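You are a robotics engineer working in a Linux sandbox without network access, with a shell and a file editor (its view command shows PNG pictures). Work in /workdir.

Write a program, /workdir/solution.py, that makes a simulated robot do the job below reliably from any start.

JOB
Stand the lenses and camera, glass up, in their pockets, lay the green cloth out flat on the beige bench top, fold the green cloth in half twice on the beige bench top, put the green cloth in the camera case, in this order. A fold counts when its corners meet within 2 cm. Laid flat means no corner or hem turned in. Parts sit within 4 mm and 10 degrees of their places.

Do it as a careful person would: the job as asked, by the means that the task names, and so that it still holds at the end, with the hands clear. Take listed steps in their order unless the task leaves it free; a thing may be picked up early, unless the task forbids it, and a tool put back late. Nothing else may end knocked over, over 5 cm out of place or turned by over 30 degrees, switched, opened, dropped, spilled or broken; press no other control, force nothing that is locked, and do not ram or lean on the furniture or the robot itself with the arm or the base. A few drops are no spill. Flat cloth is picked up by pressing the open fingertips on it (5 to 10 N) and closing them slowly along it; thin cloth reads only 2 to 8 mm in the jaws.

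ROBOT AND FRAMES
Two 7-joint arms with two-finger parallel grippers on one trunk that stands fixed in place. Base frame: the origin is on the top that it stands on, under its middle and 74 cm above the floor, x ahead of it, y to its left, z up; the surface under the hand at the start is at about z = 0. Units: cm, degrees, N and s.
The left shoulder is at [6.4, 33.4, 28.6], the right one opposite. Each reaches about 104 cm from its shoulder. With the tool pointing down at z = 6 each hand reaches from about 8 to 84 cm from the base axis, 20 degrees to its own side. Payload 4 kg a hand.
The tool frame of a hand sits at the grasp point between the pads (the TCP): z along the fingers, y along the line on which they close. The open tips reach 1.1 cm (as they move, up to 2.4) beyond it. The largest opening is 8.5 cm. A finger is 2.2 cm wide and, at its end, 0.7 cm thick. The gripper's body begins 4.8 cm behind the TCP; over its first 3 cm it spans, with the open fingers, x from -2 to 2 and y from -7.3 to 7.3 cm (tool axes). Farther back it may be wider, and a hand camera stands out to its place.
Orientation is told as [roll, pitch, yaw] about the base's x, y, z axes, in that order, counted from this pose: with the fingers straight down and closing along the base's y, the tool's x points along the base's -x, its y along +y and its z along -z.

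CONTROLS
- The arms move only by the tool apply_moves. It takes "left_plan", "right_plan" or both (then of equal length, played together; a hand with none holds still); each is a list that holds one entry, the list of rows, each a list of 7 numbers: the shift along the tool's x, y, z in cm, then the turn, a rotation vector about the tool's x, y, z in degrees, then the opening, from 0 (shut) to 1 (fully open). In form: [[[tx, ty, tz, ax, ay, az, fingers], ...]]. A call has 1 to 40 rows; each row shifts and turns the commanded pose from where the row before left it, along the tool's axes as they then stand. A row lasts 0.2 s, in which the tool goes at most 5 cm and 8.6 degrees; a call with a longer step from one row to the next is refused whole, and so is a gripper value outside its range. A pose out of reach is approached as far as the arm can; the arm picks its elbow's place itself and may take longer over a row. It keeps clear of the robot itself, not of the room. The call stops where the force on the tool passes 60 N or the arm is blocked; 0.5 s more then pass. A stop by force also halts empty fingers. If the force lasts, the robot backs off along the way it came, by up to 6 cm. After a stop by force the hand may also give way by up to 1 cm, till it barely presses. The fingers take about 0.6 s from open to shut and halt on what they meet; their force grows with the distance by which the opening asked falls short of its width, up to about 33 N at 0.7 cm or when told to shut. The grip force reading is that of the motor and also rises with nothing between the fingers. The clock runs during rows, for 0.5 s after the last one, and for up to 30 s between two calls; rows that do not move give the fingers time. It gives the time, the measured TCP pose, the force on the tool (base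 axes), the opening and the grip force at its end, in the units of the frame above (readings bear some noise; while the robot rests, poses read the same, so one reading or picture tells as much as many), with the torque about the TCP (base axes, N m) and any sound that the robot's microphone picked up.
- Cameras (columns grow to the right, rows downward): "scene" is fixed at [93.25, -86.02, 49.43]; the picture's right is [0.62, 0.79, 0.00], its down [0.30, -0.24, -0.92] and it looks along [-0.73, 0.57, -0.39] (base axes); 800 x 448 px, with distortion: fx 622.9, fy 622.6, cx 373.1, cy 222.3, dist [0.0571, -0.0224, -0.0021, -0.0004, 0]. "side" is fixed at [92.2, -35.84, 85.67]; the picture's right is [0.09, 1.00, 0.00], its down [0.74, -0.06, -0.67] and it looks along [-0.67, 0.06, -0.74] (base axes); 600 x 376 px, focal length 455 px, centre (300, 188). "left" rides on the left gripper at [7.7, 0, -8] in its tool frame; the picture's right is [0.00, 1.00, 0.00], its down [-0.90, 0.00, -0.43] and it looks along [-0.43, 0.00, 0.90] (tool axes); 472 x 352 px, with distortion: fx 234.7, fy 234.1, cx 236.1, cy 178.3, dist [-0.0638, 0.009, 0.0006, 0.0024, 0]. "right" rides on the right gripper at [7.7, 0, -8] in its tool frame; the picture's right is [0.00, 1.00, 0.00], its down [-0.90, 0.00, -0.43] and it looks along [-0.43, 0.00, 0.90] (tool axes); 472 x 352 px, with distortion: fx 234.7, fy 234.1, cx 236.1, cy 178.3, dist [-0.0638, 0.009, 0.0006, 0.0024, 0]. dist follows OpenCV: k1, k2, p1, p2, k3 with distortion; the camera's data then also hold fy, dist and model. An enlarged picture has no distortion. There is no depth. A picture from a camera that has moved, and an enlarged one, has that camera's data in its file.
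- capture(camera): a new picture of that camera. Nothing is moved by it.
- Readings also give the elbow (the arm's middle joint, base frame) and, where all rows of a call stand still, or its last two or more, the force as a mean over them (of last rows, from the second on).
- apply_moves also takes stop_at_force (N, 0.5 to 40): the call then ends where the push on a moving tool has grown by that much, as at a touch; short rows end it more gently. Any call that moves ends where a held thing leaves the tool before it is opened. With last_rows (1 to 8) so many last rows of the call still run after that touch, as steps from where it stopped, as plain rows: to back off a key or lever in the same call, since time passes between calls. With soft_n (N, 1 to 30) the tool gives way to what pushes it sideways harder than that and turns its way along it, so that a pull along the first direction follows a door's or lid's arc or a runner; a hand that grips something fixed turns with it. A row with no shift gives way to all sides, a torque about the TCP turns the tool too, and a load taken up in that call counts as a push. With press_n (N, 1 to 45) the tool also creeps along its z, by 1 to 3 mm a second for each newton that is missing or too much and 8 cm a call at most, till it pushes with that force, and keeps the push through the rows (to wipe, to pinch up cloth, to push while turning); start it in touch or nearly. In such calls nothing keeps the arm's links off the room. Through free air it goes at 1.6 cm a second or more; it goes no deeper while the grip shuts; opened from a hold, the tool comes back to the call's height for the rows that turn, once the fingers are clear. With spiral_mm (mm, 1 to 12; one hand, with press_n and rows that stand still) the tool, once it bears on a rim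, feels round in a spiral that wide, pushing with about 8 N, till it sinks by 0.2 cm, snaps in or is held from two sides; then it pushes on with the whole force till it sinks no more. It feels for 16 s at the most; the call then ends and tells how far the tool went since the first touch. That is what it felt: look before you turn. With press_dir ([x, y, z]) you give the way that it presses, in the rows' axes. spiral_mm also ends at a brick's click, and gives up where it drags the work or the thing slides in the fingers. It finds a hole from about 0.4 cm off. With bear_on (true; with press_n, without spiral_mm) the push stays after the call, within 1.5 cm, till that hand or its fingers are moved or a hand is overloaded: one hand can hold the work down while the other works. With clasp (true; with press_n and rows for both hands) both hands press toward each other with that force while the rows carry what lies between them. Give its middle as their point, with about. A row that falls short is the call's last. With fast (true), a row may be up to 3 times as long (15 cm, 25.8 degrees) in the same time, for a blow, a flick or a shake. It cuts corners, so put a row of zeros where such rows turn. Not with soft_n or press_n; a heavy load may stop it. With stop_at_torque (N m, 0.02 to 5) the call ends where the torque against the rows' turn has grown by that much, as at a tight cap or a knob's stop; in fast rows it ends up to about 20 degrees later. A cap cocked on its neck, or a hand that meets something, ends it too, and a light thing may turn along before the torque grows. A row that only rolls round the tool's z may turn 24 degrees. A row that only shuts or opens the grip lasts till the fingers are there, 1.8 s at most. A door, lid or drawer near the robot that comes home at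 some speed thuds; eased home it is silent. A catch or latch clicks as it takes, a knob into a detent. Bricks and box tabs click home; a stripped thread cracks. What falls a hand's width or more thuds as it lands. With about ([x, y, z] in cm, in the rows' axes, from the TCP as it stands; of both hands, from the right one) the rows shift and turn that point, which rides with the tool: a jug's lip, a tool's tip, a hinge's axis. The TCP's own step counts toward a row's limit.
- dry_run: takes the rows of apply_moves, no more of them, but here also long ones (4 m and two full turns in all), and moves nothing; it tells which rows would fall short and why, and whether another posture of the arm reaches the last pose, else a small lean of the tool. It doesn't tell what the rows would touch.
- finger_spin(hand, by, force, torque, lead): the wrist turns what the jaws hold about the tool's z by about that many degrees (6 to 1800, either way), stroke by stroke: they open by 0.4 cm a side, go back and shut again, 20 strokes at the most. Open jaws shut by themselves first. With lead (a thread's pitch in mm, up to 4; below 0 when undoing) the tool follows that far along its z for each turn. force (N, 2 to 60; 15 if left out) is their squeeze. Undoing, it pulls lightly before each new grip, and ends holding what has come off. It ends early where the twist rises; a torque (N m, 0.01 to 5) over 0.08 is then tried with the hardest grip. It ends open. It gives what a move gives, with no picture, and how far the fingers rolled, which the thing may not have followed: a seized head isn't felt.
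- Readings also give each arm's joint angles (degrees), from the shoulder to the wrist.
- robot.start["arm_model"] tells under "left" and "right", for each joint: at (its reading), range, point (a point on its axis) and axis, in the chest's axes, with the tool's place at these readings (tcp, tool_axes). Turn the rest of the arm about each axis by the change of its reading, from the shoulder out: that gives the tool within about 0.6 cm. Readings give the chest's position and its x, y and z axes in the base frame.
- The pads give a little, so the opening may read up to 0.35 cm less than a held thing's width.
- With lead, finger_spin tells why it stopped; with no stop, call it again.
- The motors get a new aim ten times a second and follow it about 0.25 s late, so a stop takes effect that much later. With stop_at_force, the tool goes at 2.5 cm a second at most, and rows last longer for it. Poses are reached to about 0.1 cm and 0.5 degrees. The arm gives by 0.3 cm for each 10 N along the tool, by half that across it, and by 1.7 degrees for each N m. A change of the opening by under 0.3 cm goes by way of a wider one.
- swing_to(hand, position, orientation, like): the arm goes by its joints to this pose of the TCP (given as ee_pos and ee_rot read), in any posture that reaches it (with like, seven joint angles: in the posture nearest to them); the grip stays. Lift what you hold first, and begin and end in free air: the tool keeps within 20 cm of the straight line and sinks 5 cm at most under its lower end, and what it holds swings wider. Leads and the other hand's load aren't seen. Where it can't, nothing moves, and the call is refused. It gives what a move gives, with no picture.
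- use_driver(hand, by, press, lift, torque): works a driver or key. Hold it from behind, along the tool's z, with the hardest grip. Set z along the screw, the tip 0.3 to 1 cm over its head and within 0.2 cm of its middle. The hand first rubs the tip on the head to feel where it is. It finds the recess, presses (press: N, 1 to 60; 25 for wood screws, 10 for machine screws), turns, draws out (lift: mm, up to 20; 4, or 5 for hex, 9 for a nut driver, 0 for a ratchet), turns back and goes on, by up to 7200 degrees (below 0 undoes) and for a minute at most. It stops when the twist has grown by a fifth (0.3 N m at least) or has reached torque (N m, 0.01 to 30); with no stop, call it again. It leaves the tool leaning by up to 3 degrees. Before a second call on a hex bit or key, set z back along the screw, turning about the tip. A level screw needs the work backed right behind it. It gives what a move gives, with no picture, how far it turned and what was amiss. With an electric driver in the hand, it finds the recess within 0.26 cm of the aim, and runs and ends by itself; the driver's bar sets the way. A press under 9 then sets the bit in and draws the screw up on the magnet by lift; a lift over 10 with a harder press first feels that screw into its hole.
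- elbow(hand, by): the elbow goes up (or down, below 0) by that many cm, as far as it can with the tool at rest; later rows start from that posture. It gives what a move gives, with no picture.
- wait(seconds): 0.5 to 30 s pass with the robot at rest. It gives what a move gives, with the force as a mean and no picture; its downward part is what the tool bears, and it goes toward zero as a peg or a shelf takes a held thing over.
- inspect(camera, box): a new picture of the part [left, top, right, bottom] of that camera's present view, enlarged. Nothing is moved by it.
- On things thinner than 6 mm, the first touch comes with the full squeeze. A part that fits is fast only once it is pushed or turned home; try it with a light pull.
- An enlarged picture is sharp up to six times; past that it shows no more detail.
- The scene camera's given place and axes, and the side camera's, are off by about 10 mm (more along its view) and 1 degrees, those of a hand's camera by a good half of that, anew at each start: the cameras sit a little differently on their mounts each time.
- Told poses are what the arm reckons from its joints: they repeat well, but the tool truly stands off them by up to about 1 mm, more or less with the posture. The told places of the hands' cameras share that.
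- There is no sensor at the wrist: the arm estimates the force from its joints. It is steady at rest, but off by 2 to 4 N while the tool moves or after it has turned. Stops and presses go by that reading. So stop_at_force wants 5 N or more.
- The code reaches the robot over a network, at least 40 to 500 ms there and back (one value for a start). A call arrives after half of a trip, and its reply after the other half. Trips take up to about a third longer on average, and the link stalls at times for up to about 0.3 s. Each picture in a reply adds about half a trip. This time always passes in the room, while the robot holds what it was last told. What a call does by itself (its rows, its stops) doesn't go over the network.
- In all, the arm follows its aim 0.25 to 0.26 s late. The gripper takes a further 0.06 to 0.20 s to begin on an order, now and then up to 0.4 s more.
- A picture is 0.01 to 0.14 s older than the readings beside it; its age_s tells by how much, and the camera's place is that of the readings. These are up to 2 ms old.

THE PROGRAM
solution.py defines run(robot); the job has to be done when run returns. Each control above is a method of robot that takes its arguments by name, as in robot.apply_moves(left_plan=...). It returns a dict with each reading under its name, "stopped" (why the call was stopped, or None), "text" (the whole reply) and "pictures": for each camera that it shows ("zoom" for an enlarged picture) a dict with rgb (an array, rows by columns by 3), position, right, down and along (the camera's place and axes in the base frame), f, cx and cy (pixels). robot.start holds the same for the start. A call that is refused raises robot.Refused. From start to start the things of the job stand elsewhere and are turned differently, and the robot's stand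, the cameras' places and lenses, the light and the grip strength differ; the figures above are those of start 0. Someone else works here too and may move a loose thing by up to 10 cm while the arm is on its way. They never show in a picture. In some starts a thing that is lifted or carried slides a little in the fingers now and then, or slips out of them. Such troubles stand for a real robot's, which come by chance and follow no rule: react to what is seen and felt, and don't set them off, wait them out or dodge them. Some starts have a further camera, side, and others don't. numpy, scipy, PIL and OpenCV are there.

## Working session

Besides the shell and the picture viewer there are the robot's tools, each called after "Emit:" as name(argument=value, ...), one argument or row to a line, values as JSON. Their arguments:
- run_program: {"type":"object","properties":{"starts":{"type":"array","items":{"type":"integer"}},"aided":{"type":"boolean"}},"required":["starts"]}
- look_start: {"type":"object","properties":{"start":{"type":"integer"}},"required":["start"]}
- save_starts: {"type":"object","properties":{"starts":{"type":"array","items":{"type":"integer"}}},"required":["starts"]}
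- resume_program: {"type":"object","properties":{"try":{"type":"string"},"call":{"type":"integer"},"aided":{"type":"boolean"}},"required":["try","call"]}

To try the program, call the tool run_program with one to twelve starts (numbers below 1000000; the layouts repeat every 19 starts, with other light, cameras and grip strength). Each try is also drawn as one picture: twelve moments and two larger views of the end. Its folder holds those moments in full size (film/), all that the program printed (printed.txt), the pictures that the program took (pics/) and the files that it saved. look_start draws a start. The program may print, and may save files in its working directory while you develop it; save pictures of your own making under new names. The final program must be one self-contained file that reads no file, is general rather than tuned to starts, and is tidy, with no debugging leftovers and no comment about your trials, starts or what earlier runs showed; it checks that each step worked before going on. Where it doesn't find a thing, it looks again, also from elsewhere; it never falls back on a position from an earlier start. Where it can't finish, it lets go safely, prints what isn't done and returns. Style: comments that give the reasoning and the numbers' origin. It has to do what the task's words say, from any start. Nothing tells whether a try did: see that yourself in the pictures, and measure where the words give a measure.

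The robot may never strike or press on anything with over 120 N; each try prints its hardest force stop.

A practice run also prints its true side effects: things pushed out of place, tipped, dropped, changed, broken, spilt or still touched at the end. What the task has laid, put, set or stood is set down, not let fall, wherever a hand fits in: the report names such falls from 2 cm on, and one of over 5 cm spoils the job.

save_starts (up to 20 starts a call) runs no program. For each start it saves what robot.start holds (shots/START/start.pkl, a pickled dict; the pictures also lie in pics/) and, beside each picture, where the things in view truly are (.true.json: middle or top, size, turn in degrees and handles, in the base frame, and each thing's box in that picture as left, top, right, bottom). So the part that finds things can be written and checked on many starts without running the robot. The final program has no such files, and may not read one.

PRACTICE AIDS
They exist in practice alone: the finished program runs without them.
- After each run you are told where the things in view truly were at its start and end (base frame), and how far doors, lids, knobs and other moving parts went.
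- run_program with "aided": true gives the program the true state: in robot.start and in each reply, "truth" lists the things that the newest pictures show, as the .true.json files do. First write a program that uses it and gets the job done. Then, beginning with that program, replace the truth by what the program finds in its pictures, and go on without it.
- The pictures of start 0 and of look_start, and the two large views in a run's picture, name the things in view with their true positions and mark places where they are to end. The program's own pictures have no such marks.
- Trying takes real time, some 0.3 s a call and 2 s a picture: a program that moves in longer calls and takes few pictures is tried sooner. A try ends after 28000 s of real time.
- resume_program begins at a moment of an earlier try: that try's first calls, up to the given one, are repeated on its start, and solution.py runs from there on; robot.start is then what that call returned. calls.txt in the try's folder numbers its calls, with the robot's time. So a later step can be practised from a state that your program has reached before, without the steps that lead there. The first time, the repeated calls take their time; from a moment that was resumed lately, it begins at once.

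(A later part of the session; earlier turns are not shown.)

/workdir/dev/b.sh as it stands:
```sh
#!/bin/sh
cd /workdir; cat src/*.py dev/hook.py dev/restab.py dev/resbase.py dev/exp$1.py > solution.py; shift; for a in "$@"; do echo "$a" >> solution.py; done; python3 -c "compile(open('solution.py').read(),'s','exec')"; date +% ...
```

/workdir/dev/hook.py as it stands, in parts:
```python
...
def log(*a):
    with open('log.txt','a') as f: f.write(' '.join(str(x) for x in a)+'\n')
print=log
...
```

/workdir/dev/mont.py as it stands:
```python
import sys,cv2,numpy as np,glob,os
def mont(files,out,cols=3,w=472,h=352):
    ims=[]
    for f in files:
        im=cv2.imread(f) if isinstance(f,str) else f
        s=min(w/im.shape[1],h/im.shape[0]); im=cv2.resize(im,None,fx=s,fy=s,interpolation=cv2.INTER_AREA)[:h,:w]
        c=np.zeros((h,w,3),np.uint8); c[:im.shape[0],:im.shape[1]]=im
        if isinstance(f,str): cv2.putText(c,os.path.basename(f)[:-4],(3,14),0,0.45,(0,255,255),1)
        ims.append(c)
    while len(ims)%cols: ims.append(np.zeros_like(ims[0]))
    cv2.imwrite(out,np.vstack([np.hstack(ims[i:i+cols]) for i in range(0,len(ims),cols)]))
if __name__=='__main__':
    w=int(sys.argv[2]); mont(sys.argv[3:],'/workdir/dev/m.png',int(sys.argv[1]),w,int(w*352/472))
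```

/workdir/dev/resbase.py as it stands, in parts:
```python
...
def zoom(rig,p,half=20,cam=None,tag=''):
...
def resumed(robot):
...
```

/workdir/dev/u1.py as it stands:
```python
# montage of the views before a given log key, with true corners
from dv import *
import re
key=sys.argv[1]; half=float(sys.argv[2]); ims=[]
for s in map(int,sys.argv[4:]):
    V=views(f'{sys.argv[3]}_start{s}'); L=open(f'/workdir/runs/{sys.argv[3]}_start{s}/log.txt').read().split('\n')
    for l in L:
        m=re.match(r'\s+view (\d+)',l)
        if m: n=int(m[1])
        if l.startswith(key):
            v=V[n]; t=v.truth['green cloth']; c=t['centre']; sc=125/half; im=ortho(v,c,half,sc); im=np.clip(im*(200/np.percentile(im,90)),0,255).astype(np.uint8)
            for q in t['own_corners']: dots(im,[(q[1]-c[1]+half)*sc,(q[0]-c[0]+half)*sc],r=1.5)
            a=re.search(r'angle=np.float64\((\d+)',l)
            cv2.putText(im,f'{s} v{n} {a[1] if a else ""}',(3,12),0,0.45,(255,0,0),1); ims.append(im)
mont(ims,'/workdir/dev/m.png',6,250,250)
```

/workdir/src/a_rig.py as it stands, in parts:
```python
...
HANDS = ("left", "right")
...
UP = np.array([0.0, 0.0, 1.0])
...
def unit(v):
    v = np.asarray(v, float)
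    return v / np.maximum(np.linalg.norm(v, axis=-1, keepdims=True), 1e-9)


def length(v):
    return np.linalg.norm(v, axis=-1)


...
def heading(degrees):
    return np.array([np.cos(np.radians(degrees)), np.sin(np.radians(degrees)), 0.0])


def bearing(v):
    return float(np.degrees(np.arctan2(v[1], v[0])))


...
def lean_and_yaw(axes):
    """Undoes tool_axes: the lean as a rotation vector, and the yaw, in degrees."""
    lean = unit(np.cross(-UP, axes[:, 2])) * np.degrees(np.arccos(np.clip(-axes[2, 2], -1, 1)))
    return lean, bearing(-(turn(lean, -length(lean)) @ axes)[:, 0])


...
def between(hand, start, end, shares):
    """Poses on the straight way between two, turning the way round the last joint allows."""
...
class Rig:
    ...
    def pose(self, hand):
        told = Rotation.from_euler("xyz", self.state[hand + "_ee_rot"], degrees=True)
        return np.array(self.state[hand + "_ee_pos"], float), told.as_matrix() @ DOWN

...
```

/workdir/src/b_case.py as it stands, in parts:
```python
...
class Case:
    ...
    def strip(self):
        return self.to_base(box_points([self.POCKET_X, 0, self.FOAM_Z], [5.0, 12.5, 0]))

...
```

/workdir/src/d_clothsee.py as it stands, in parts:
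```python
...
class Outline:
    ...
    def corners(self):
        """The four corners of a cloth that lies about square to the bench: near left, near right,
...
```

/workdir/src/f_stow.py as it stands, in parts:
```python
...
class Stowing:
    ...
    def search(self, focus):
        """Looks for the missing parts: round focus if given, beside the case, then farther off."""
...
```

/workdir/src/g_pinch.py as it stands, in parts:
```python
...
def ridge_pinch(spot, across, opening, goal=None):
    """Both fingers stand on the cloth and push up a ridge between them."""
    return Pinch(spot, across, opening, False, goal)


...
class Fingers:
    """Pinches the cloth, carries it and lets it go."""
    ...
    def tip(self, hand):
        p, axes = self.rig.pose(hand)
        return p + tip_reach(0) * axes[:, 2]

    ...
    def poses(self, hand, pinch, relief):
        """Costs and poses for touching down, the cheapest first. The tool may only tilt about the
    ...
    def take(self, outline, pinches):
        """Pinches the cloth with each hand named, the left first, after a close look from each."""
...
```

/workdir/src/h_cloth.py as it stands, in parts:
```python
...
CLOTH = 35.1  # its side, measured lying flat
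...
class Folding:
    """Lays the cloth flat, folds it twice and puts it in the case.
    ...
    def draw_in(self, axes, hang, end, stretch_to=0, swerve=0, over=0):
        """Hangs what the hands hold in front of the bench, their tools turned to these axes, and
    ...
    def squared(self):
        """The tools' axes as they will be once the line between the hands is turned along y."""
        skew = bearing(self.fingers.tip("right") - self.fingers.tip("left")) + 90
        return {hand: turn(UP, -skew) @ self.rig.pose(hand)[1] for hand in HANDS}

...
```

View /workdir/dev/m.png

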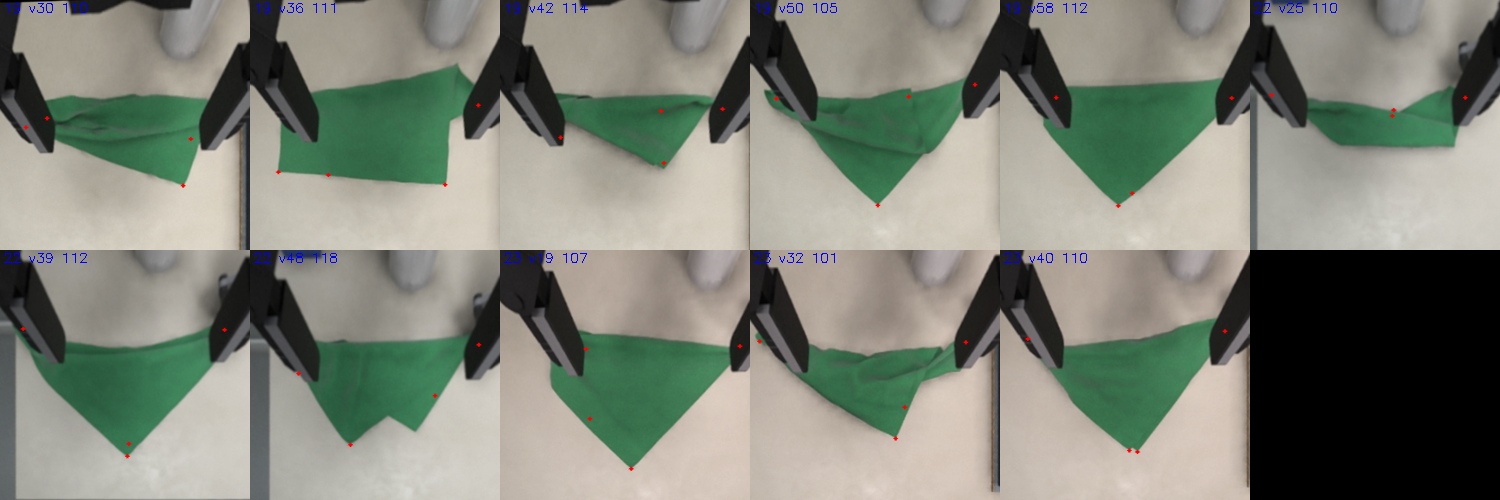

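```bash
cd /workdir && cat > dev/exp8.py <<'EOF'

def go(robot):
    name,rig,scene,o=resumed(robot); f=Folding(scene); F=f.fingers; f.edge_x=57.5; f.middle=o.middle
    c,_=o.corners(); ends=(c[0]+c[1])/2,(c[2]+c[3])/2; u=unit(ends[1]-ends[0]); mid=c.mean(0)
    spots=ends[0]+4.2*u,ends[1]-2.2*u; end=np.array([37,f.left_y-4.2,1.8])
    F.take(o,{h:ridge_pinch(s,bearing(u)+90,6.5,(end+length(s-spots[0])*heading(-90),0)) for h,s in zip(HANDS,spots)})
    call=rig.call
    def c2(name,**k):
        if name!='apply_moves': return call(name,**k)
        L,R=k.pop('left_plan')[0],k.pop('right_plan')[0]; log('rows',len(L))
        for i in range(0,len(L),STEP):
            r=call(name,left_plan=[L[i:i+STEP]],right_plan=[R[i:i+STEP]],**k); log('span',length(F.tip('left')-F.tip('right')),[lean_and_yaw(rig.pose(h)[1]) for h in HANDS])
            zoom(rig,(F.tip('left')+F.tip('right'))/2-4*UP,20,tag='up')
        return r
    rig.call=c2
    def h(): raise SystemExit
    f.hanging=h
    f.draw_in(f.squared(),(CLOTH-6.5)/2,end)
EOF
dev/b.sh 8 STEP=5
```

```text
05:45:59
```

Emit:
resume_program(
  try="012_start21",
  call=95,
  aided=true,
)

```text
start 21: the program ran to its end; ended at 301 s after 37 calls; force stops 0; side effects: backdrop is still touched; picture: runs/015_start21/film.png
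truly, at the start (base frame, cm): silver lens middle [42.5, 14.3, 1.9], turned -89.0 degrees; black lens middle [38.0, 8.0, 3.6], turned -99.0 degrees; gold lens middle [54.9, 10.7, 2.1], turned 26.0 degrees; blue camera middle [34.6, 19.2, 2.0], turned 90.0 degrees; green cloth middle [24.6, -73.0, 1.5], its own corners [[24.4, -80.4, 0.1], [15.1, -78.6, 0.1], [33.2, -68.0, 0.1], [28.7, -79.7, 0.2]], 25% lying open; beige bench top top [16.5, -19.5, 0.0], turned 90.0 degrees; camera case top [39.9, -9.0, 1.3], turned 90.0 degrees; camera kit board middle [36.5, -4.5, 0.5], turned 90.0 degrees; camera case middle [36.5, -9.0, 2.2], turned 90.0 degrees
truly, at the end (base frame, cm): silver lens middle [42.5, 14.3, 1.9], turned -89.0 degrees; black lens middle [38.0, 8.0, 3.6], turned -99.0 degrees; gold lens middle [54.9, 10.7, 2.1], turned 26.0 degrees; blue camera middle [34.6, 19.2, 2.0], turned 90.0 degrees; green cloth middle [61.1, -33.1, 15.8], its own corners [[61.3, -35.5, 6.0], [57.0, -31.2, 9.4], [57.9, -35.8, 7.3], [61.4, -36.2, 4.5]], 8% lying open; beige bench top top [16.5, -19.5, 0.0], turned 90.0 degrees; camera case top [39.9, -9.0, 1.3], turned 90.0 degrees; camera kit board middle [36.5, -4.5, 0.5], turned 90.0 degrees; camera case middle [36.5, -9.0, 2.2], turned 90.0 degrees
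```

```bash
cd /workdir; cut -c1-260 runs/015_start21/log.txt | grep -v "^take\|zoom"; python3 dev/mont.py 4 390 runs/015_start21/z*.png
```

```text
RESUMED 012_start21 95 0.0331662479035549 0.0
CLOTH [[53.2, -32.9, 0.7], [33.3, -61.6, 0.1], [36.1, -63.0, 0.1], [53.6, -32.5, 0.9]] 2.2 0.5 
   #97 250s/9 apply r [ 42.44 -46.44   6.95] F[3. 0. 0.] w6.53 g0 el[ 30. -43.  62.] 
   view 1 right #98
shift_in [ 0.  -0.1 -0. ] 0.71 243.12
   #99 257s/22 apply l [ 33.31 -40.95   6.78] F[ 1. -2. -0.] w6.48 g0 el[20. -5. 40.] 
   #100 258s/24 elbow l [ 33.33 -40.97   6.84] F[ 1. -1. -1.] w6.48 g0 el[19. -5. 41.] 
   view 2 left #101
shift_in [ 0.2  0.  -0. ] 4.44 251.54
   #102 260s/32 apply l [ 33.46 -41.02   2.74] F[ 0.  0. -1.] w6.48 g0 el[19. -5. 39.] 
   #103 263s/43 apply l [ 33.46 -41.15   2.17] F[0. 2. 7.] w6.55 g1 el[20. -6. 39.] 
   #104 267s/71 apply l [ 33.32 -41.19   2.79] F[ 2. -1.  6.] w0.29 g35 el[20. -5. 40.] 
   #105 268s/78 apply l [ 33.27 -40.91   3.34] F[ 3.  0. -3.] w0.29 g34 el[20. -5. 40.] 
pinch left 0.29 34.4 [ 33.99 -41.34   1.09]
   #106 269s/88 apply r [ 42.41 -46.59   2.6 ] F[2. 1. 1.] w6.53 g0 el[ 32. -44.  60.] 
   #107 271s/102 apply r [ 42.39 -46.61   2.09] F[1. 0. 8.] w6.55 g2 el[ 33. -44.  59.] 
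   #108 276s/140 apply r [ 42.62 -46.65   2.76] F[0. 0. 9.] w0.96 g34 el[ 32. -44.  60.] 
   #109 277s/150 apply r [ 42.54 -46.66   3.68] F[ 2. -2.  2.] w0.31 g11 el[ 32. -44.  60.] 
pinch right 0.31 11.2 [ 42.11 -46.41   1.33]
rows 40
   #110 279s/167 apply l [ 34.95 -40.64  15.92] F[0. 0. 1.] w0.29 g35 el[20. -1. 50.] r [ 43.9  -46.47  16.14] F[ 2.  1. -2.] w0.31 g11 el[ 26. -41.  65.] 
span 9.089395588241013 [(array([-17.95, -20.77,   0.  ]), -29.764250085552252), (array([ 5.94, 10.31, -0.  ]), 149.12084442315432)]
CLOTH [[47.7, -45.6, 0.3], [43.4, -49.5, 0.1], [47.2, -47.8, 1.1], [48.1, -45.8, 0.5]] 17.0 0.12 
   #113 282s/191 apply l [ 36.54 -39.9   18.38] F[ 1.  1. -1.] w0.29 g34 el[19.  1. 53.] r [ 45.1  -46.16  18.68] F[ 1.  1. -0.] w0.31 g11 el[ 25. -40.  65.] 
span 8.91338110510762 [(array([-21.3 , -21.64,   0.  ]), 1.6048604897160872), (array([ 6.43,  9.9 , -0.  ]), 146.51033399733402)]
CLOTH [[46.9, -47.9, 1.8], [44.9, -48.0, 1.6], [48.2, -47.8, 3.7], [47.5, -47.8, 2.1]] 19.6 0.07 
   #115 284s/212 apply l [ 38.16 -39.29  18.64] F[ 4. -7.  1.] w0.31 g35 el[19.  2. 54.] r [ 46.09 -45.47  18.65] F[-2.  6. -2.] w0.31 g11 el[ 26. -40.  65.] 
span 8.263847042439231 [(array([-24.73, -22.32,   0.  ]), 40.43083788743538), (array([ 7.12,  9.66, -0.  ]), 143.11051042616515)]
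CLOTH [[47.6, -47.3, 1.6], [45.3, -47.5, 1.5], [49.2, -47.6, 3.5], [48.2, -47.2, 1.8]] 19.7 0.08 
   #117 286s/239 apply l [ 39.86 -38.6   18.76] F[ 5. -6.  4.] w0.29 g35 el[17.  2. 55.] r [ 47.19 -45.03  18.67] F[-4.  7. -4.] w0.31 g12 el[ 27. -40.  65.] 
span 7.853054973498802 [(array([-27.84, -23.4 ,   0.  ]), 79.84102589160356), (array([ 7.98,  9.23, -0.  ]), 139.58931308026308)]
CLOTH [[47.8, -47.6, 1.6], [45.4, -47.7, 1.8], [49.0, -47.5, 3.5], [48.5, -47.9, 2.1]] 20.5 0.09 
   #119 288s/270 apply l [ 41.55 -37.67  18.83] F[ 8. -6.  2.] w0.24 g34 el[16.  3. 56.] r [ 48.28 -44.62  18.72] F[-5.  8. -1.] w0.31 g11 el[ 27. -40.  64.] 
span 7.690968545617262 [(array([-30.79, -23.97,   0.  ]), 119.31214791683104), (array([ 8.33,  8.78, -0.  ]), 136.5)]
CLOTH [[48.2, -48.6, 2.1], [46.0, -49.0, 2.6], [50.2, -48.9, 4.0], [48.9, -48.9, 2.5]] 21.0 0.09 
   #121 290s/301 apply l [ 43.07 -36.82  18.85] F[ 6. -9.  2.] w0.29 g35 el[15.  3. 56.] r [ 49.5  -44.28  18.75] F[-5.  7. -2.] w0.31 g12 el[ 28. -40.  64.] 
span 7.77279397536644 [(array([-33.73, -24.49,   0.  ]), 158.52846916751884), (array([ 8.77,  8.64, -0.  ]), 132.74310092680204)]
CLOTH [[48.1, -48.8, 2.6], [46.0, -49.9, 4.4], [50.3, -49.3, 4.2], [48.8, -49.2, 3.1]] 21.0 0.09 
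   #123 292s/332 apply l [ 44.56 -36.03  18.94] F[ 5. -7.  3.] w0.29 g35 el[16.  3. 57.] r [ 50.65 -43.92  18.75] F[-4.  9. -3.] w0.31 g11 el[ 28. -39.  64.] 
span 7.8333149901197405 [(array([-36.5 , -24.96,   0.  ]), -162.24285831085513), (array([ 9.27,  7.77, -0.  ]), 129.510598664789)]
CLOTH [[46.9, -47.8, 3.6], [43.4, -48.7, 6.9], [47.7, -50.1, 5.5], [47.3, -48.5, 3.8]] 20.4 0.09 
   #125 294s/362 apply l [ 46.1  -35.15  18.87] F[ 4. -7.  2.] w0.29 g35 el[16.  4. 57.] r [ 51.89 -43.63  18.9 ] F[-2.  6. -4.] w0.31 g11 el[ 29. -39.  63.] 
span 8.037275376992662 [(array([-39.12, -25.69,   0.  ]), -122.63032031435951), (array([ 9.66,  7.46, -0.  ]), 125.84274783986048)]
CLOTH [[47.6, -45.1, 4.9], [43.1, -43.6, 8.4], [46.1, -47.6, 6.7], [48.7, -46.1, 4.0]] 20.1 0.1 
rows 15
   #127 297s/393 apply l [ 47.55 -34.25  18.6 ] F[ 3. -5.  4.] w0.24 g35 el[19.  5. 57.] r [ 53.13 -43.4   18.97] F[-0.  6. -2.] w0.31 g11 el[ 30. -39.  63.] 
span 8.404589044671157 [(array([-41.63, -26.22,   0.  ]), -83.51907465652734), (array([10.05,  6.74, -0.  ]), 122.43179605821264)]
CLOTH [[48.8, -43.9, 5.9], [44.9, -41.6, 9.1], [47.2, -45.5, 7.5], [49.4, -44.2, 4.6]] 20.1 0.09 
   #129 299s/422 apply l [ 53.61 -31.38  18.8 ] F[ 0. -3.  1.] w0.24 g35 el[23.  6. 56.] r [ 57.33 -41.22  19.27] F[ 1.  3. -3.] w0.31 g12 el[ 32. -38.  61.] 
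span 8.308735270481371 [(array([-41.23, -21.24,   0.  ]), -72.61345334373813), (array([10.94,  4.19, -0.  ]), 108.55122934307751)]
CLOTH [[55.5, -39.4, 6.0], [50.4, -36.5, 9.3], [52.2, -40.5, 7.4], [55.6, -40.0, 4.5]] 20.4 0.08 
   #131 301s/449 apply l [ 61.7  -27.74  19.32] F[-1. -3.  3.] w0.24 g35 el[29.  7. 52.] r [ 62.57 -38.05  19.57] F[ 1.  4. -1.] w0.31 g12 el[ 34. -36.  60.] 
span 8.359176417491945 [(array([-37.77, -13.97,   0.  ]), -92.11947617865054), (array([12.09,  0.64, -0.  ]), 91.14239481877038)]
CLOTH [[61.5, -35.4, 6.0], [57.1, -31.3, 9.3], [58.0, -35.7, 7.3], [61.7, -36.2, 4.5]] 20.7 0.08 
```

View /workdir/dev/m.png

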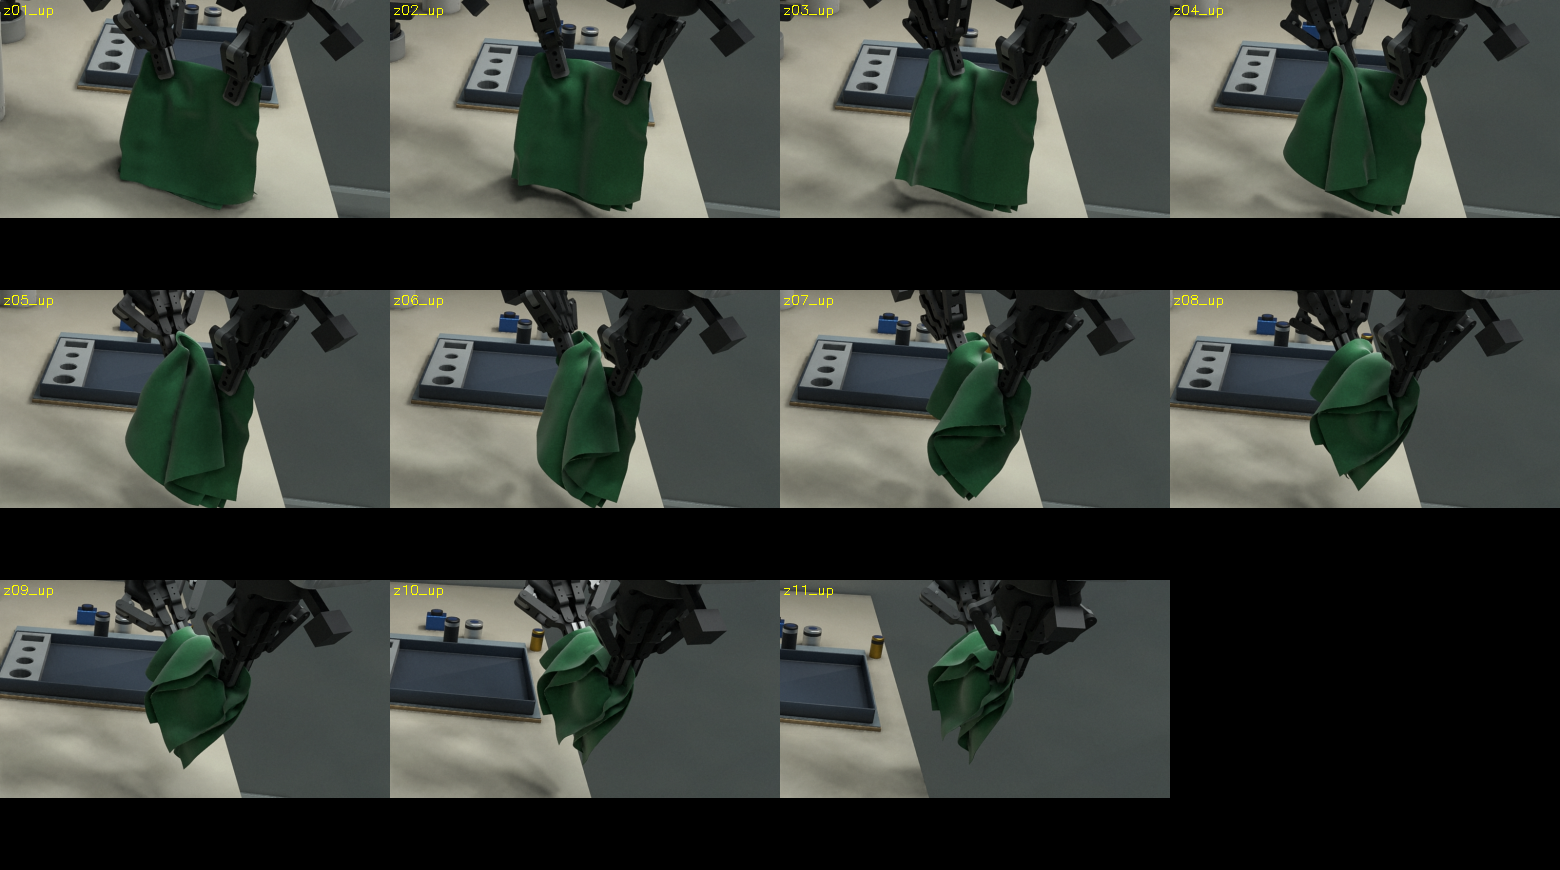

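```bash
cd /workdir
for s in 19 20 22 23 26; do echo == $s; grep -B3 "Looking again: \(stopped\|the cloth has sl\)" runs/012_start$s/log.txt | cut -c1-260; done; grep -l "stopped in row" runs/0{09,10,11}_*/log.txt
```

```text
== 19
   #96 204s/714 apply l [ 48.71 -41.37   3.16] F[ 2.  2. -2.] w0.09 g26 el[28. -2. 39.] 
pinch left 0.09 26.0 [ 49.32 -42.33   1.04]
   #97 210s/750 apply l [ 61.43 -25.57  36.86] F[ 2.  2. -2.] w0.00 g26 el[29. 10. 56.] r [ 62.02 -65.45  37.43] F[-4.  2.  5.] w0.15 g26 el[ 32. -46.  58.] 
Looking again: the cloth has slipped out.
== 20
   #116 263s/994 apply r [ 46.33 -48.36   3.46] F[3. 0. 0.] w0.16 g23 el[ 34. -36.  60.] 
pinch right 0.16 22.9 [ 46.25 -48.37   1.06]
   #117 267s/1018 apply l [ 45.29 -25.83  29.86] F[ 1.  6. -0.] w0.00 g12 el[25.  6. 55.] r [ 61.43 -53.62  30.  ] F[3. 0. 1.] w0.16 g24 el[ 33. -39.  60.] stopped in row 14 (left hand): the held thing left the tool; the commanded pose is now the measured one
Looking again: stopped in row 14 (left hand): the held thing left the tool; the commanded pose is now the measured one.
--
   #158 369s/1410 apply r [ 31.54 -54.66   3.42] F[ 2. -2.  1.] w0.12 g23 el[ 26. -45.  64.] 
pinch right 0.12 23.0 [ 31.46 -54.65   1.02]
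   #159 372s/1426 apply l [ 35.32 -26.21  23.66] F[-0.  4. -0.] w0.12 g23 el[22.  5. 55.] r [ 44.46 -54.61  23.6 ] F[2. 0. 2.] w0.00 g18 el[ 21. -38.  68.] stopped in row 10 (right hand): the held thing left the tool; the commanded pose is now the measured one
Looking again: stopped in row 10 (right hand): the held thing left the tool; the commanded pose is now the measured one.
--
stretched 38.94811553602367
CLOTH [[61.8, -26.7, 34.8], [58.9, -45.0, 28.4], [65.0, -69.4, 32.5], [62.1, -48.5, 7.3]] 36.6 0.29 
   #192 453s/1726 apply l [ 35.77 -26.41   6.41] F[-3.  3. -2.] w0.00 g18 el[22.  1. 51.] r [ 35.76 -65.49   6.31] F[-0. -2. -0.] w0.20 g18 el[ 24. -51.  62.] stopped in row 20 (left hand): the held thing left the tool; the commanded pose is now the measured o
Looking again: stopped in row 20 (left hand): the held thing left the tool; the commanded pose is now the measured one.
== 22
   #215 422s/1601 apply r [ 52.94 -50.4    3.32] F[ 2. -0.  2.] w0.17 g28 el[ 35. -44.  57.] 
pinch right 0.17 27.6 [ 52.74 -50.46   0.93]
   #216 424s/1613 apply l [ 52.83 -18.08  12.69] F[ 3. -0.  3.] w0.00 g22 el[32.  8. 49.] r [ 52.84 -50.85  12.94] F[3. 1. 3.] w0.17 g28 el[ 31. -39.  62.] stopped in row 9 (left hand): the held thing left the tool; the commanded pose is now the measured one
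Looking again: stopped in row 9 (left hand): the held thing left the tool; the commanded pose is now the measured one.
== 23
   #72 156s/591 apply r [ 45.36 -49.24   3.45] F[ 0. -3. -0.] w0.11 g31 el[ 31. -41.  61.] 
pinch right 0.11 30.7 [ 45.29 -49.24   1.05]
   #73 159s/608 apply l [ 38.26 -26.12  25.69] F[-3. -0.  1.] w0.00 g25 el[22.  4. 54.] r [ 59.27 -50.11  25.74] F[-0. -2. -0.] w0.11 g30 el[ 30. -41.  62.] stopped in row 12 (left hand): the held thing left the tool; the commanded pose is now the measured one
Looking again: stopped in row 12 (left hand): the held thing left the tool; the commanded pose is now the measured one.
--
stretched 39.12817525659154
CLOTH [[60.3, -64.2, 36.5], [59.9, -45.5, 13.0], [61.7, -26.5, 34.7], [68.3, -43.2, 28.5]] 37.2 0.23 
   #104 223s/955 apply l [ 34.24 -26.44   6.29] F[-4. -1.  4.] w0.00 g25 el[21.  1. 51.] r [ 34.61 -65.69   6.28] F[ 1.  0. -0.] w0.21 g32 el[ 22. -52.  62.] stopped in row 21 (left hand): the held thing left the tool; the commanded pose is now the measured on
Looking again: stopped in row 21 (left hand): the held thing left the tool; the commanded pose is now the measured one.
== 26
   #190 452s/1596 apply r [ 52.91 -50.05   3.51] F[ 3. -2. -3.] w0.07 g32 el[ 33. -47.  57.] 
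pinch right 0.07 32.5 [ 52.74 -50.12   1.11]
   #191 455s/1614 apply l [ 51.37 -18.47  17.97] F[-3.  0.  1.] w0.16 g33 el[30.  7. 51.] r [ 52.9  -50.75  18.21] F[ 0. -2. -2.] w0.00 g27 el[ 28. -39.  64.] stopped in row 14 (right hand): the held thing left the tool; the commanded pose is now the measured 
Looking again: stopped in row 14 (right hand): the held thing left the tool; the commanded pose is now the measured one.
--
   #323 773s/2667 apply r [ 38.17 -43.09   3.51] F[-4.  1.  0.] w0.12 g32 el[ 28. -40.  64.] 
pinch right 0.12 32.2 [ 38.08 -43.09   1.11]
   #324 777s/2689 apply l [ 51.13 -18.57  33.22] F[-3.  1.  2.] w0.16 g33 el[25.  9. 58.] r [ 58.15 -46.5   33.32] F[-2.  0.  3.] w0.00 g26 el[ 27. -40.  64.] stopped in row 17 (right hand): the held thing left the tool; the commanded pose is now the measured 
Looking again: stopped in row 17 (right hand): the held thing left the tool; the commanded pose is now the measured one.
runs/009_start13/log.txt
runs/009_start22/log.txt
runs/009_start23/log.txt
runs/009_start25/log.txt
runs/009_start26/log.txt
runs/009_start27/log.txt
runs/009_start28/log.txt
runs/009_start29/log.txt
runs/009_start31/log.txt
runs/009_start33/log.txt
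runs/009_start34/log.txt
runs/009_start37/log.txt
runs/010_start13/log.txt
runs/010_start22/log.txt
runs/010_start25/log.txt
runs/010_start26/log.txt
runs/010_start31/log.txt
runs/010_start33/log.txt
runs/010_start34/log.txt
runs/011_start1/log.txt
runs/011_start10/log.txt
runs/011_start11/log.txt
runs/011_start2/log.txt
runs/011_start3/log.txt
runs/011_start4/log.txt
runs/011_start8/log.txt
runs/011_start9/log.txt
```

```bash
cd /workdir && grep -H "held thing left" runs/0{07,08,09,10,11}_*/log.txt | cut -c1-200; cat src/f_stow.py | sed -n 1,110p
```

```text
runs/008_start0/log.txt:   #69 161s/911 apply r [ 52.59 -56.88   2.86] F[ 1. -0.  0.] w0.00 g27 el[ 36. -44.  56.] stopped in row 2 (right hand): the held thing left the tool; the commanded pose is no
runs/008_start10/log.txt:   #109 209s/1438 apply l [ 49.37 -26.49  26.85] F[1. 4. 0.] w0.00 g17 el[25.  5. 54.] r [ 49.62 -53.81  26.94] F[ 1. -2.  0.] w0.17 g21 el[ 23. -38.  67.] stopped in row 14 (
runs/008_start11/log.txt:   #137 253s/1714 apply l [ 36.74 -22.82   3.95] F[3. 0. 0.] w0.44 g36 el[14. -0. 53.] stopped in row 9 (left hand): the held thing left the tool; the commanded pose is now th
runs/009_start26/log.txt:   #124 323s/696 apply r [25.22 22.28  8.44] F[1. 2. 2.] w1.15 g0 el[20. -5. 57.] stopped in row 7 (right hand): the held thing left the tool; the commanded pose is now the me
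runs/009_start28/log.txt:   #225 577s/1234 apply r [25.26 23.08  8.36] F[-0.  0.  1.] w0.97 g1 el[20. -6. 57.] stopped in row 6 (right hand): the held thing left the tool; the commanded pose is now th
runs/011_start10/log.txt:   #85 204s/761 apply r [ 61.92 -58.69  39.48] F[1. 0. 1.] w0.17 g20 el[ 31. -45.  60.] stopped in row 14 (left hand): the held thing left the tool; the commanded pose is now 


# ---------------------------------------------------------------- standing the parts in their pockets

Grip = collections.namedtuple("Grip", "pose width spin slant")
Shift = collections.namedtuple("Shift", "cost hand part grip opening goal goal_pose bent_back")


def follow(pose, old, new):
    """The tool pose that stands to the part new as pose stands to old."""
    if old.name == CAMERA:
        turned = new.axes @ old.axes.T
    else:  # a lens is the same all round
        turned = turn(np.cross(old.axis, new.axis), np.degrees(np.arccos(min(old.axis @ new.axis, 1))))
    return new.middle + turned @ (pose[0] - old.middle), turned @ pose[1]


def grips(part):
    """The ways to hold a part across its axis: spun about it, and slanted from it."""
    if part.name == CAMERA:
        spins = np.arange(0, 360, 90)
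    else:
        spins = bearing(part.axes[2]) + np.arange(0, 360, 15)  # the first closes level
    for spin in spins:
        width = 2 * (CAMERA_HALF_LENGTH if part.name == CAMERA and spin % 180 else part.radius)
        for slant in (0, 12, -12, 24, -24, 50, 56, 62, 90, -90, 145):
            own = turn(UP, spin) @ turn([0, 1, 0], slant) @ DOWN
            cos, sin = abs(own[2, 2]), abs(own[2, 0])
            # The axis crosses the pads at depth under the glass; the tips reach on beyond it.
            if abs(slant) < 30:  # the pads' corners stay 0.35 cm off the foam once it is seated
                beyond = 0.8
                depth = min(Case.POCKET_Z + part.height - Case.FOAM_Z - 0.35, 2.6) - beyond * cos - 1.1 * sin
            else:  # and 0.3 cm off the bench while it lies
                beyond = np.clip((part.radius - 0.3 - 1.1 * cos) / sin, 0.3, 1.0)
                depth = part.height / 2 - 0.2
            p = (part.height / 2 - depth) * UP + (beyond - tip_reach(width)) * own[:, 2]
            yield Grip((part.to_base(p), part.axes @ own), width, spin, slant)


def pose_cost(hand, pose, opening, relief, bent_back=False):
    """Small for an easy pose with room all round the hand, 100 or more for an impossible one."""
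    load = strain(hand, *pose, bent_back)
    if load > 1.05:
        return 100.0
    points = posed(hand_skin(opening), pose)
    if relief.room(points, 0.2) < 0.15 or relief.cramped(points):
        return 100.0
    return (2 * load + 60 * max(load - 0.92, 0) + 4 * (relief.room(points, 0.6) < 0.15)
            + 1.5 * (relief.room(points, 1.2) < 0.15))


class Stowing:
    """Stands the lenses and the camera in their pockets."""

    def __init__(self, scene):
        self.scene, self.rig = scene, scene.rig
        self.failures = collections.Counter()
        self.held = self.held_at = None  # the part in the fingers, and the tool's pose when it was there

    def run(self):
        scene, shift, focus = self.scene, None, None
        for _ in range(16):  # four parts, each stood up first, and as many tries again
            try:
                if focus is not None:
                    let_go(self.rig)
                if shift and (focus is not None or scene.seated(shift.part.name)):
                    scene.check_pockets(shift.hand)
                if len(scene.parts) < len(SHAPES):
                    self.search(shift.goal.middle if shift and focus is None else focus)
                focus = None
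                shifts = [self.plan(part) for name, part in scene.parts.items() if not scene.seated(name)]
                if not any(shifts):
                    return
                # Far pockets first, so that nothing is carried over a filled one.
                shift = min(filter(None, shifts),
                            key=lambda shift: shift.cost + 3 * list(SHAPES).index(shift.part.name))
                self.carry_out(shift)
            except Trouble as trouble:
                print(f"Looking again: {trouble}")
                focus = at_height(self.rig.pose(shift.hand if shift else "left")[0], 2)
                scene.parts = {name: part for name, part in scene.parts.items() if scene.seated(name)}
                if shift:
                    self.failures[shift.part.name, shift.hand, shift.grip.slant] += 1

    def search(self, focus):
        """Looks for the missing parts: round focus if given, beside the case, then farther off."""
        scene = self.scene
        spots = [scene.case.to_base([x, y, 2]) for x, y in ((4, 22), (2, 0), (0, 42), (2, -25), (-14, 15))]
        for spot in spots if focus is None else [focus, *spots]:
            hand = "left" if spot[1] > -20 else "right"
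            scene.park(OTHER[hand])
            views = [scene.look_at(hand, spot, 33, 24, toward, twist)
                     for toward, twist in ((-80, 50), (180, 0), (80, -50))]
            missing = [name for name in SHAPES if name not in scene.parts]
            scene.parts.update(find_parts(missing, views, scene.case, (max(spot[0] - 26, 8), spot[1] - 20),
                                          (58, spot[1] + 20), scene.parts.values()))
            print("found", {name: (part.middle, round(part.tilt)) for name, part in scene.parts.items()})
            if len(scene.parts) == len(SHAPES):
                return

    def plan(self, part):
        """The best way to take a part to its pocket; failing that, to put it on a free spot in a
        handier pose; or None."""
        case, relief = self.scene.case, self.scene.relief(without=part.name)
        picks = []
        for hand, grip in itertools.product(HANDS, grips(part)):
            cost, opening = min((pose_cost(hand, grip.pose, grip.width + spare, relief) + fine, grip.width + spare)
                                for spare, fine in ((2.2, 0), (1.2, 1)))
            if cost < 100:
                cost += abs(grip.slant) / 8 + 4 * self.failures[part.name, hand, grip.slant]
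```

```bash
cd /workdir && for f in runs/01[12]_*/log.txt; do grep -B1 "^SURVEY" $f | grep -v "^--" | paste - - | python3 -c "
import sys,re
for l in sys.stdin:
    a,b=l.split('\t'); w=a.split(']]')[1].split(); 
    if float(w[1])>0.945 or re.search('fold2|quarter|pack',b) and float(w[1])>.2: print('$f'[5:-8],w[0],w[1],re.sub(r'\[\[.*?\]\]','',b[7:]).strip())
"; done; cd dev; python3 u1.py "SURVEY flat" 21 011 0 5 6 7
```

```text
011_start0 1.7 0.97 flat area 1240  gaps [0.25 0.09 0.68 0.43] sides [34.6  35.16 36.14 34.87] wav 0.65
011_start5 1.9 0.97 flat area 1242  gaps [0.7  0.57 1.01 0.74] sides [34.84 35.31 35.93 35.47] wav 0.68
011_start6 1.0 1.0 rough area 1264  gaps [0.53 0.38 0.22 0.44] sides [35.45 35.77 35.51 35.47] wav 0.34
011_start6 1.4 0.97 flat area 1243  gaps [0.5  0.09 0.22 0.39] sides [34.67 34.91 35.64 35.78] wav 0.63
011_start6 1.7 0.26 fold2 area 334  gaps [0.16 0.21 0.44 0.29] sides [17.91 18.44 18.71 18.48] wav 0.31
011_start7 1.7 0.99 rough area 1262  gaps [0.38 1.18 0.13 0.35] sides [35.28 35.84 35.78 35.78] wav 0.76
011_start7 1.7 0.98 flat area 1251  gaps [0.7  0.35 1.03 0.37] sides [34.73 34.95 35.91 35.91] wav 0.64
011_start7 3.3 0.26 fold2 area 339  gaps [0.13 0.12 0.19 0.5 ] sides [17.64 18.59 19.31 17.35] wav 0.71
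012_start19 1.2 0.99 shake_out -> 1 area 1249 gaps [1.26 0.52 0.1  0.43] sides [35.66 35.26 35.31 35.65] wav 0.86
012_start20 1.8 0.96 lay_again -> 0 area 1225 gaps [1.87 0.38 0.62 0.16] sides [35.68 35.25 33.87 35.29] wav 1.21
012_start21 1.2 0.97 shake_out -> 1 area 1219 gaps [0.36 1.21 0.19 0.24] sides [34.33 35.5  35.34 34.71] wav 0.95
012_start22 1.1 1.0 shake_out -> 1 area 1254 gaps [0.5  0.64 0.37 0.67] sides [35.3  35.68 35.51 35.9 ] wav 0.64
012_start22 3.2 0.26 quarter -> 0 area 325 gaps [0.82 0.94 0.11 0.36] sides [17.08 20.46 12.22 19.46] wav 2.48
012_start23 1.9 0.98 shake_out -> 1 area 1238 gaps [0.52 0.11 0.09 0.6 ] sides [34.36 34.75 34.79 35.07] wav 1.22
012_start23 2.0 0.25 quarter -> 3 area 327 gaps [0.17 0.46 0.71 0.5 ] sides [17.41 17.98 18.43 18.54] wav 0.63
012_start23 3.9 0.25 pack -> 4 area 318 gaps [0.26 0.39 0.07 0.81] sides [16.95 17.88 18.63 18.14] wav 0.50
012_start25 1.4 0.99 shake_out -> 1 area 1249 gaps [0.81 0.28 0.61 0.69] sides [35.28 35.49 35.63 34.36] wav 0.74
012_start26 1.7 0.95 shake_out -> 0 area 1195 gaps [0.26 0.38 0.41 0.15] sides [32.92 35.49 35.24 33.58] wav 0.71
012_start26 1.6 0.97 lay_again -> 0 area 1228 gaps [1.76 0.52 0.5  0.58] sides [34.85 35.11 35.58 35.49] wav 1.26
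012_start28 1.0 0.98 shake_out -> 1 area 1244 gaps [0.73 0.89 0.67 0.25] sides [35.54 35.55 35.75 35.65] wav 0.57
012_start28 3.2 0.27 quarter -> 0 area 344 gaps [0.17 0.15 0.41 0.35] sides [17.34 20.16 15.7  19.3 ] wav 1.21
012_start29 0.9 0.98 shake_out -> 1 area 1245 gaps [0.94 0.83 0.66 0.92] sides [35.43 35.52 35.51 35.69] wav 0.66
012_start30 0.9 1.0 lay_again -> 1 area 1256 gaps [1.11 0.55 0.48 0.67] sides [35.78 35.55 35.67 35.47] wav 0.78
```

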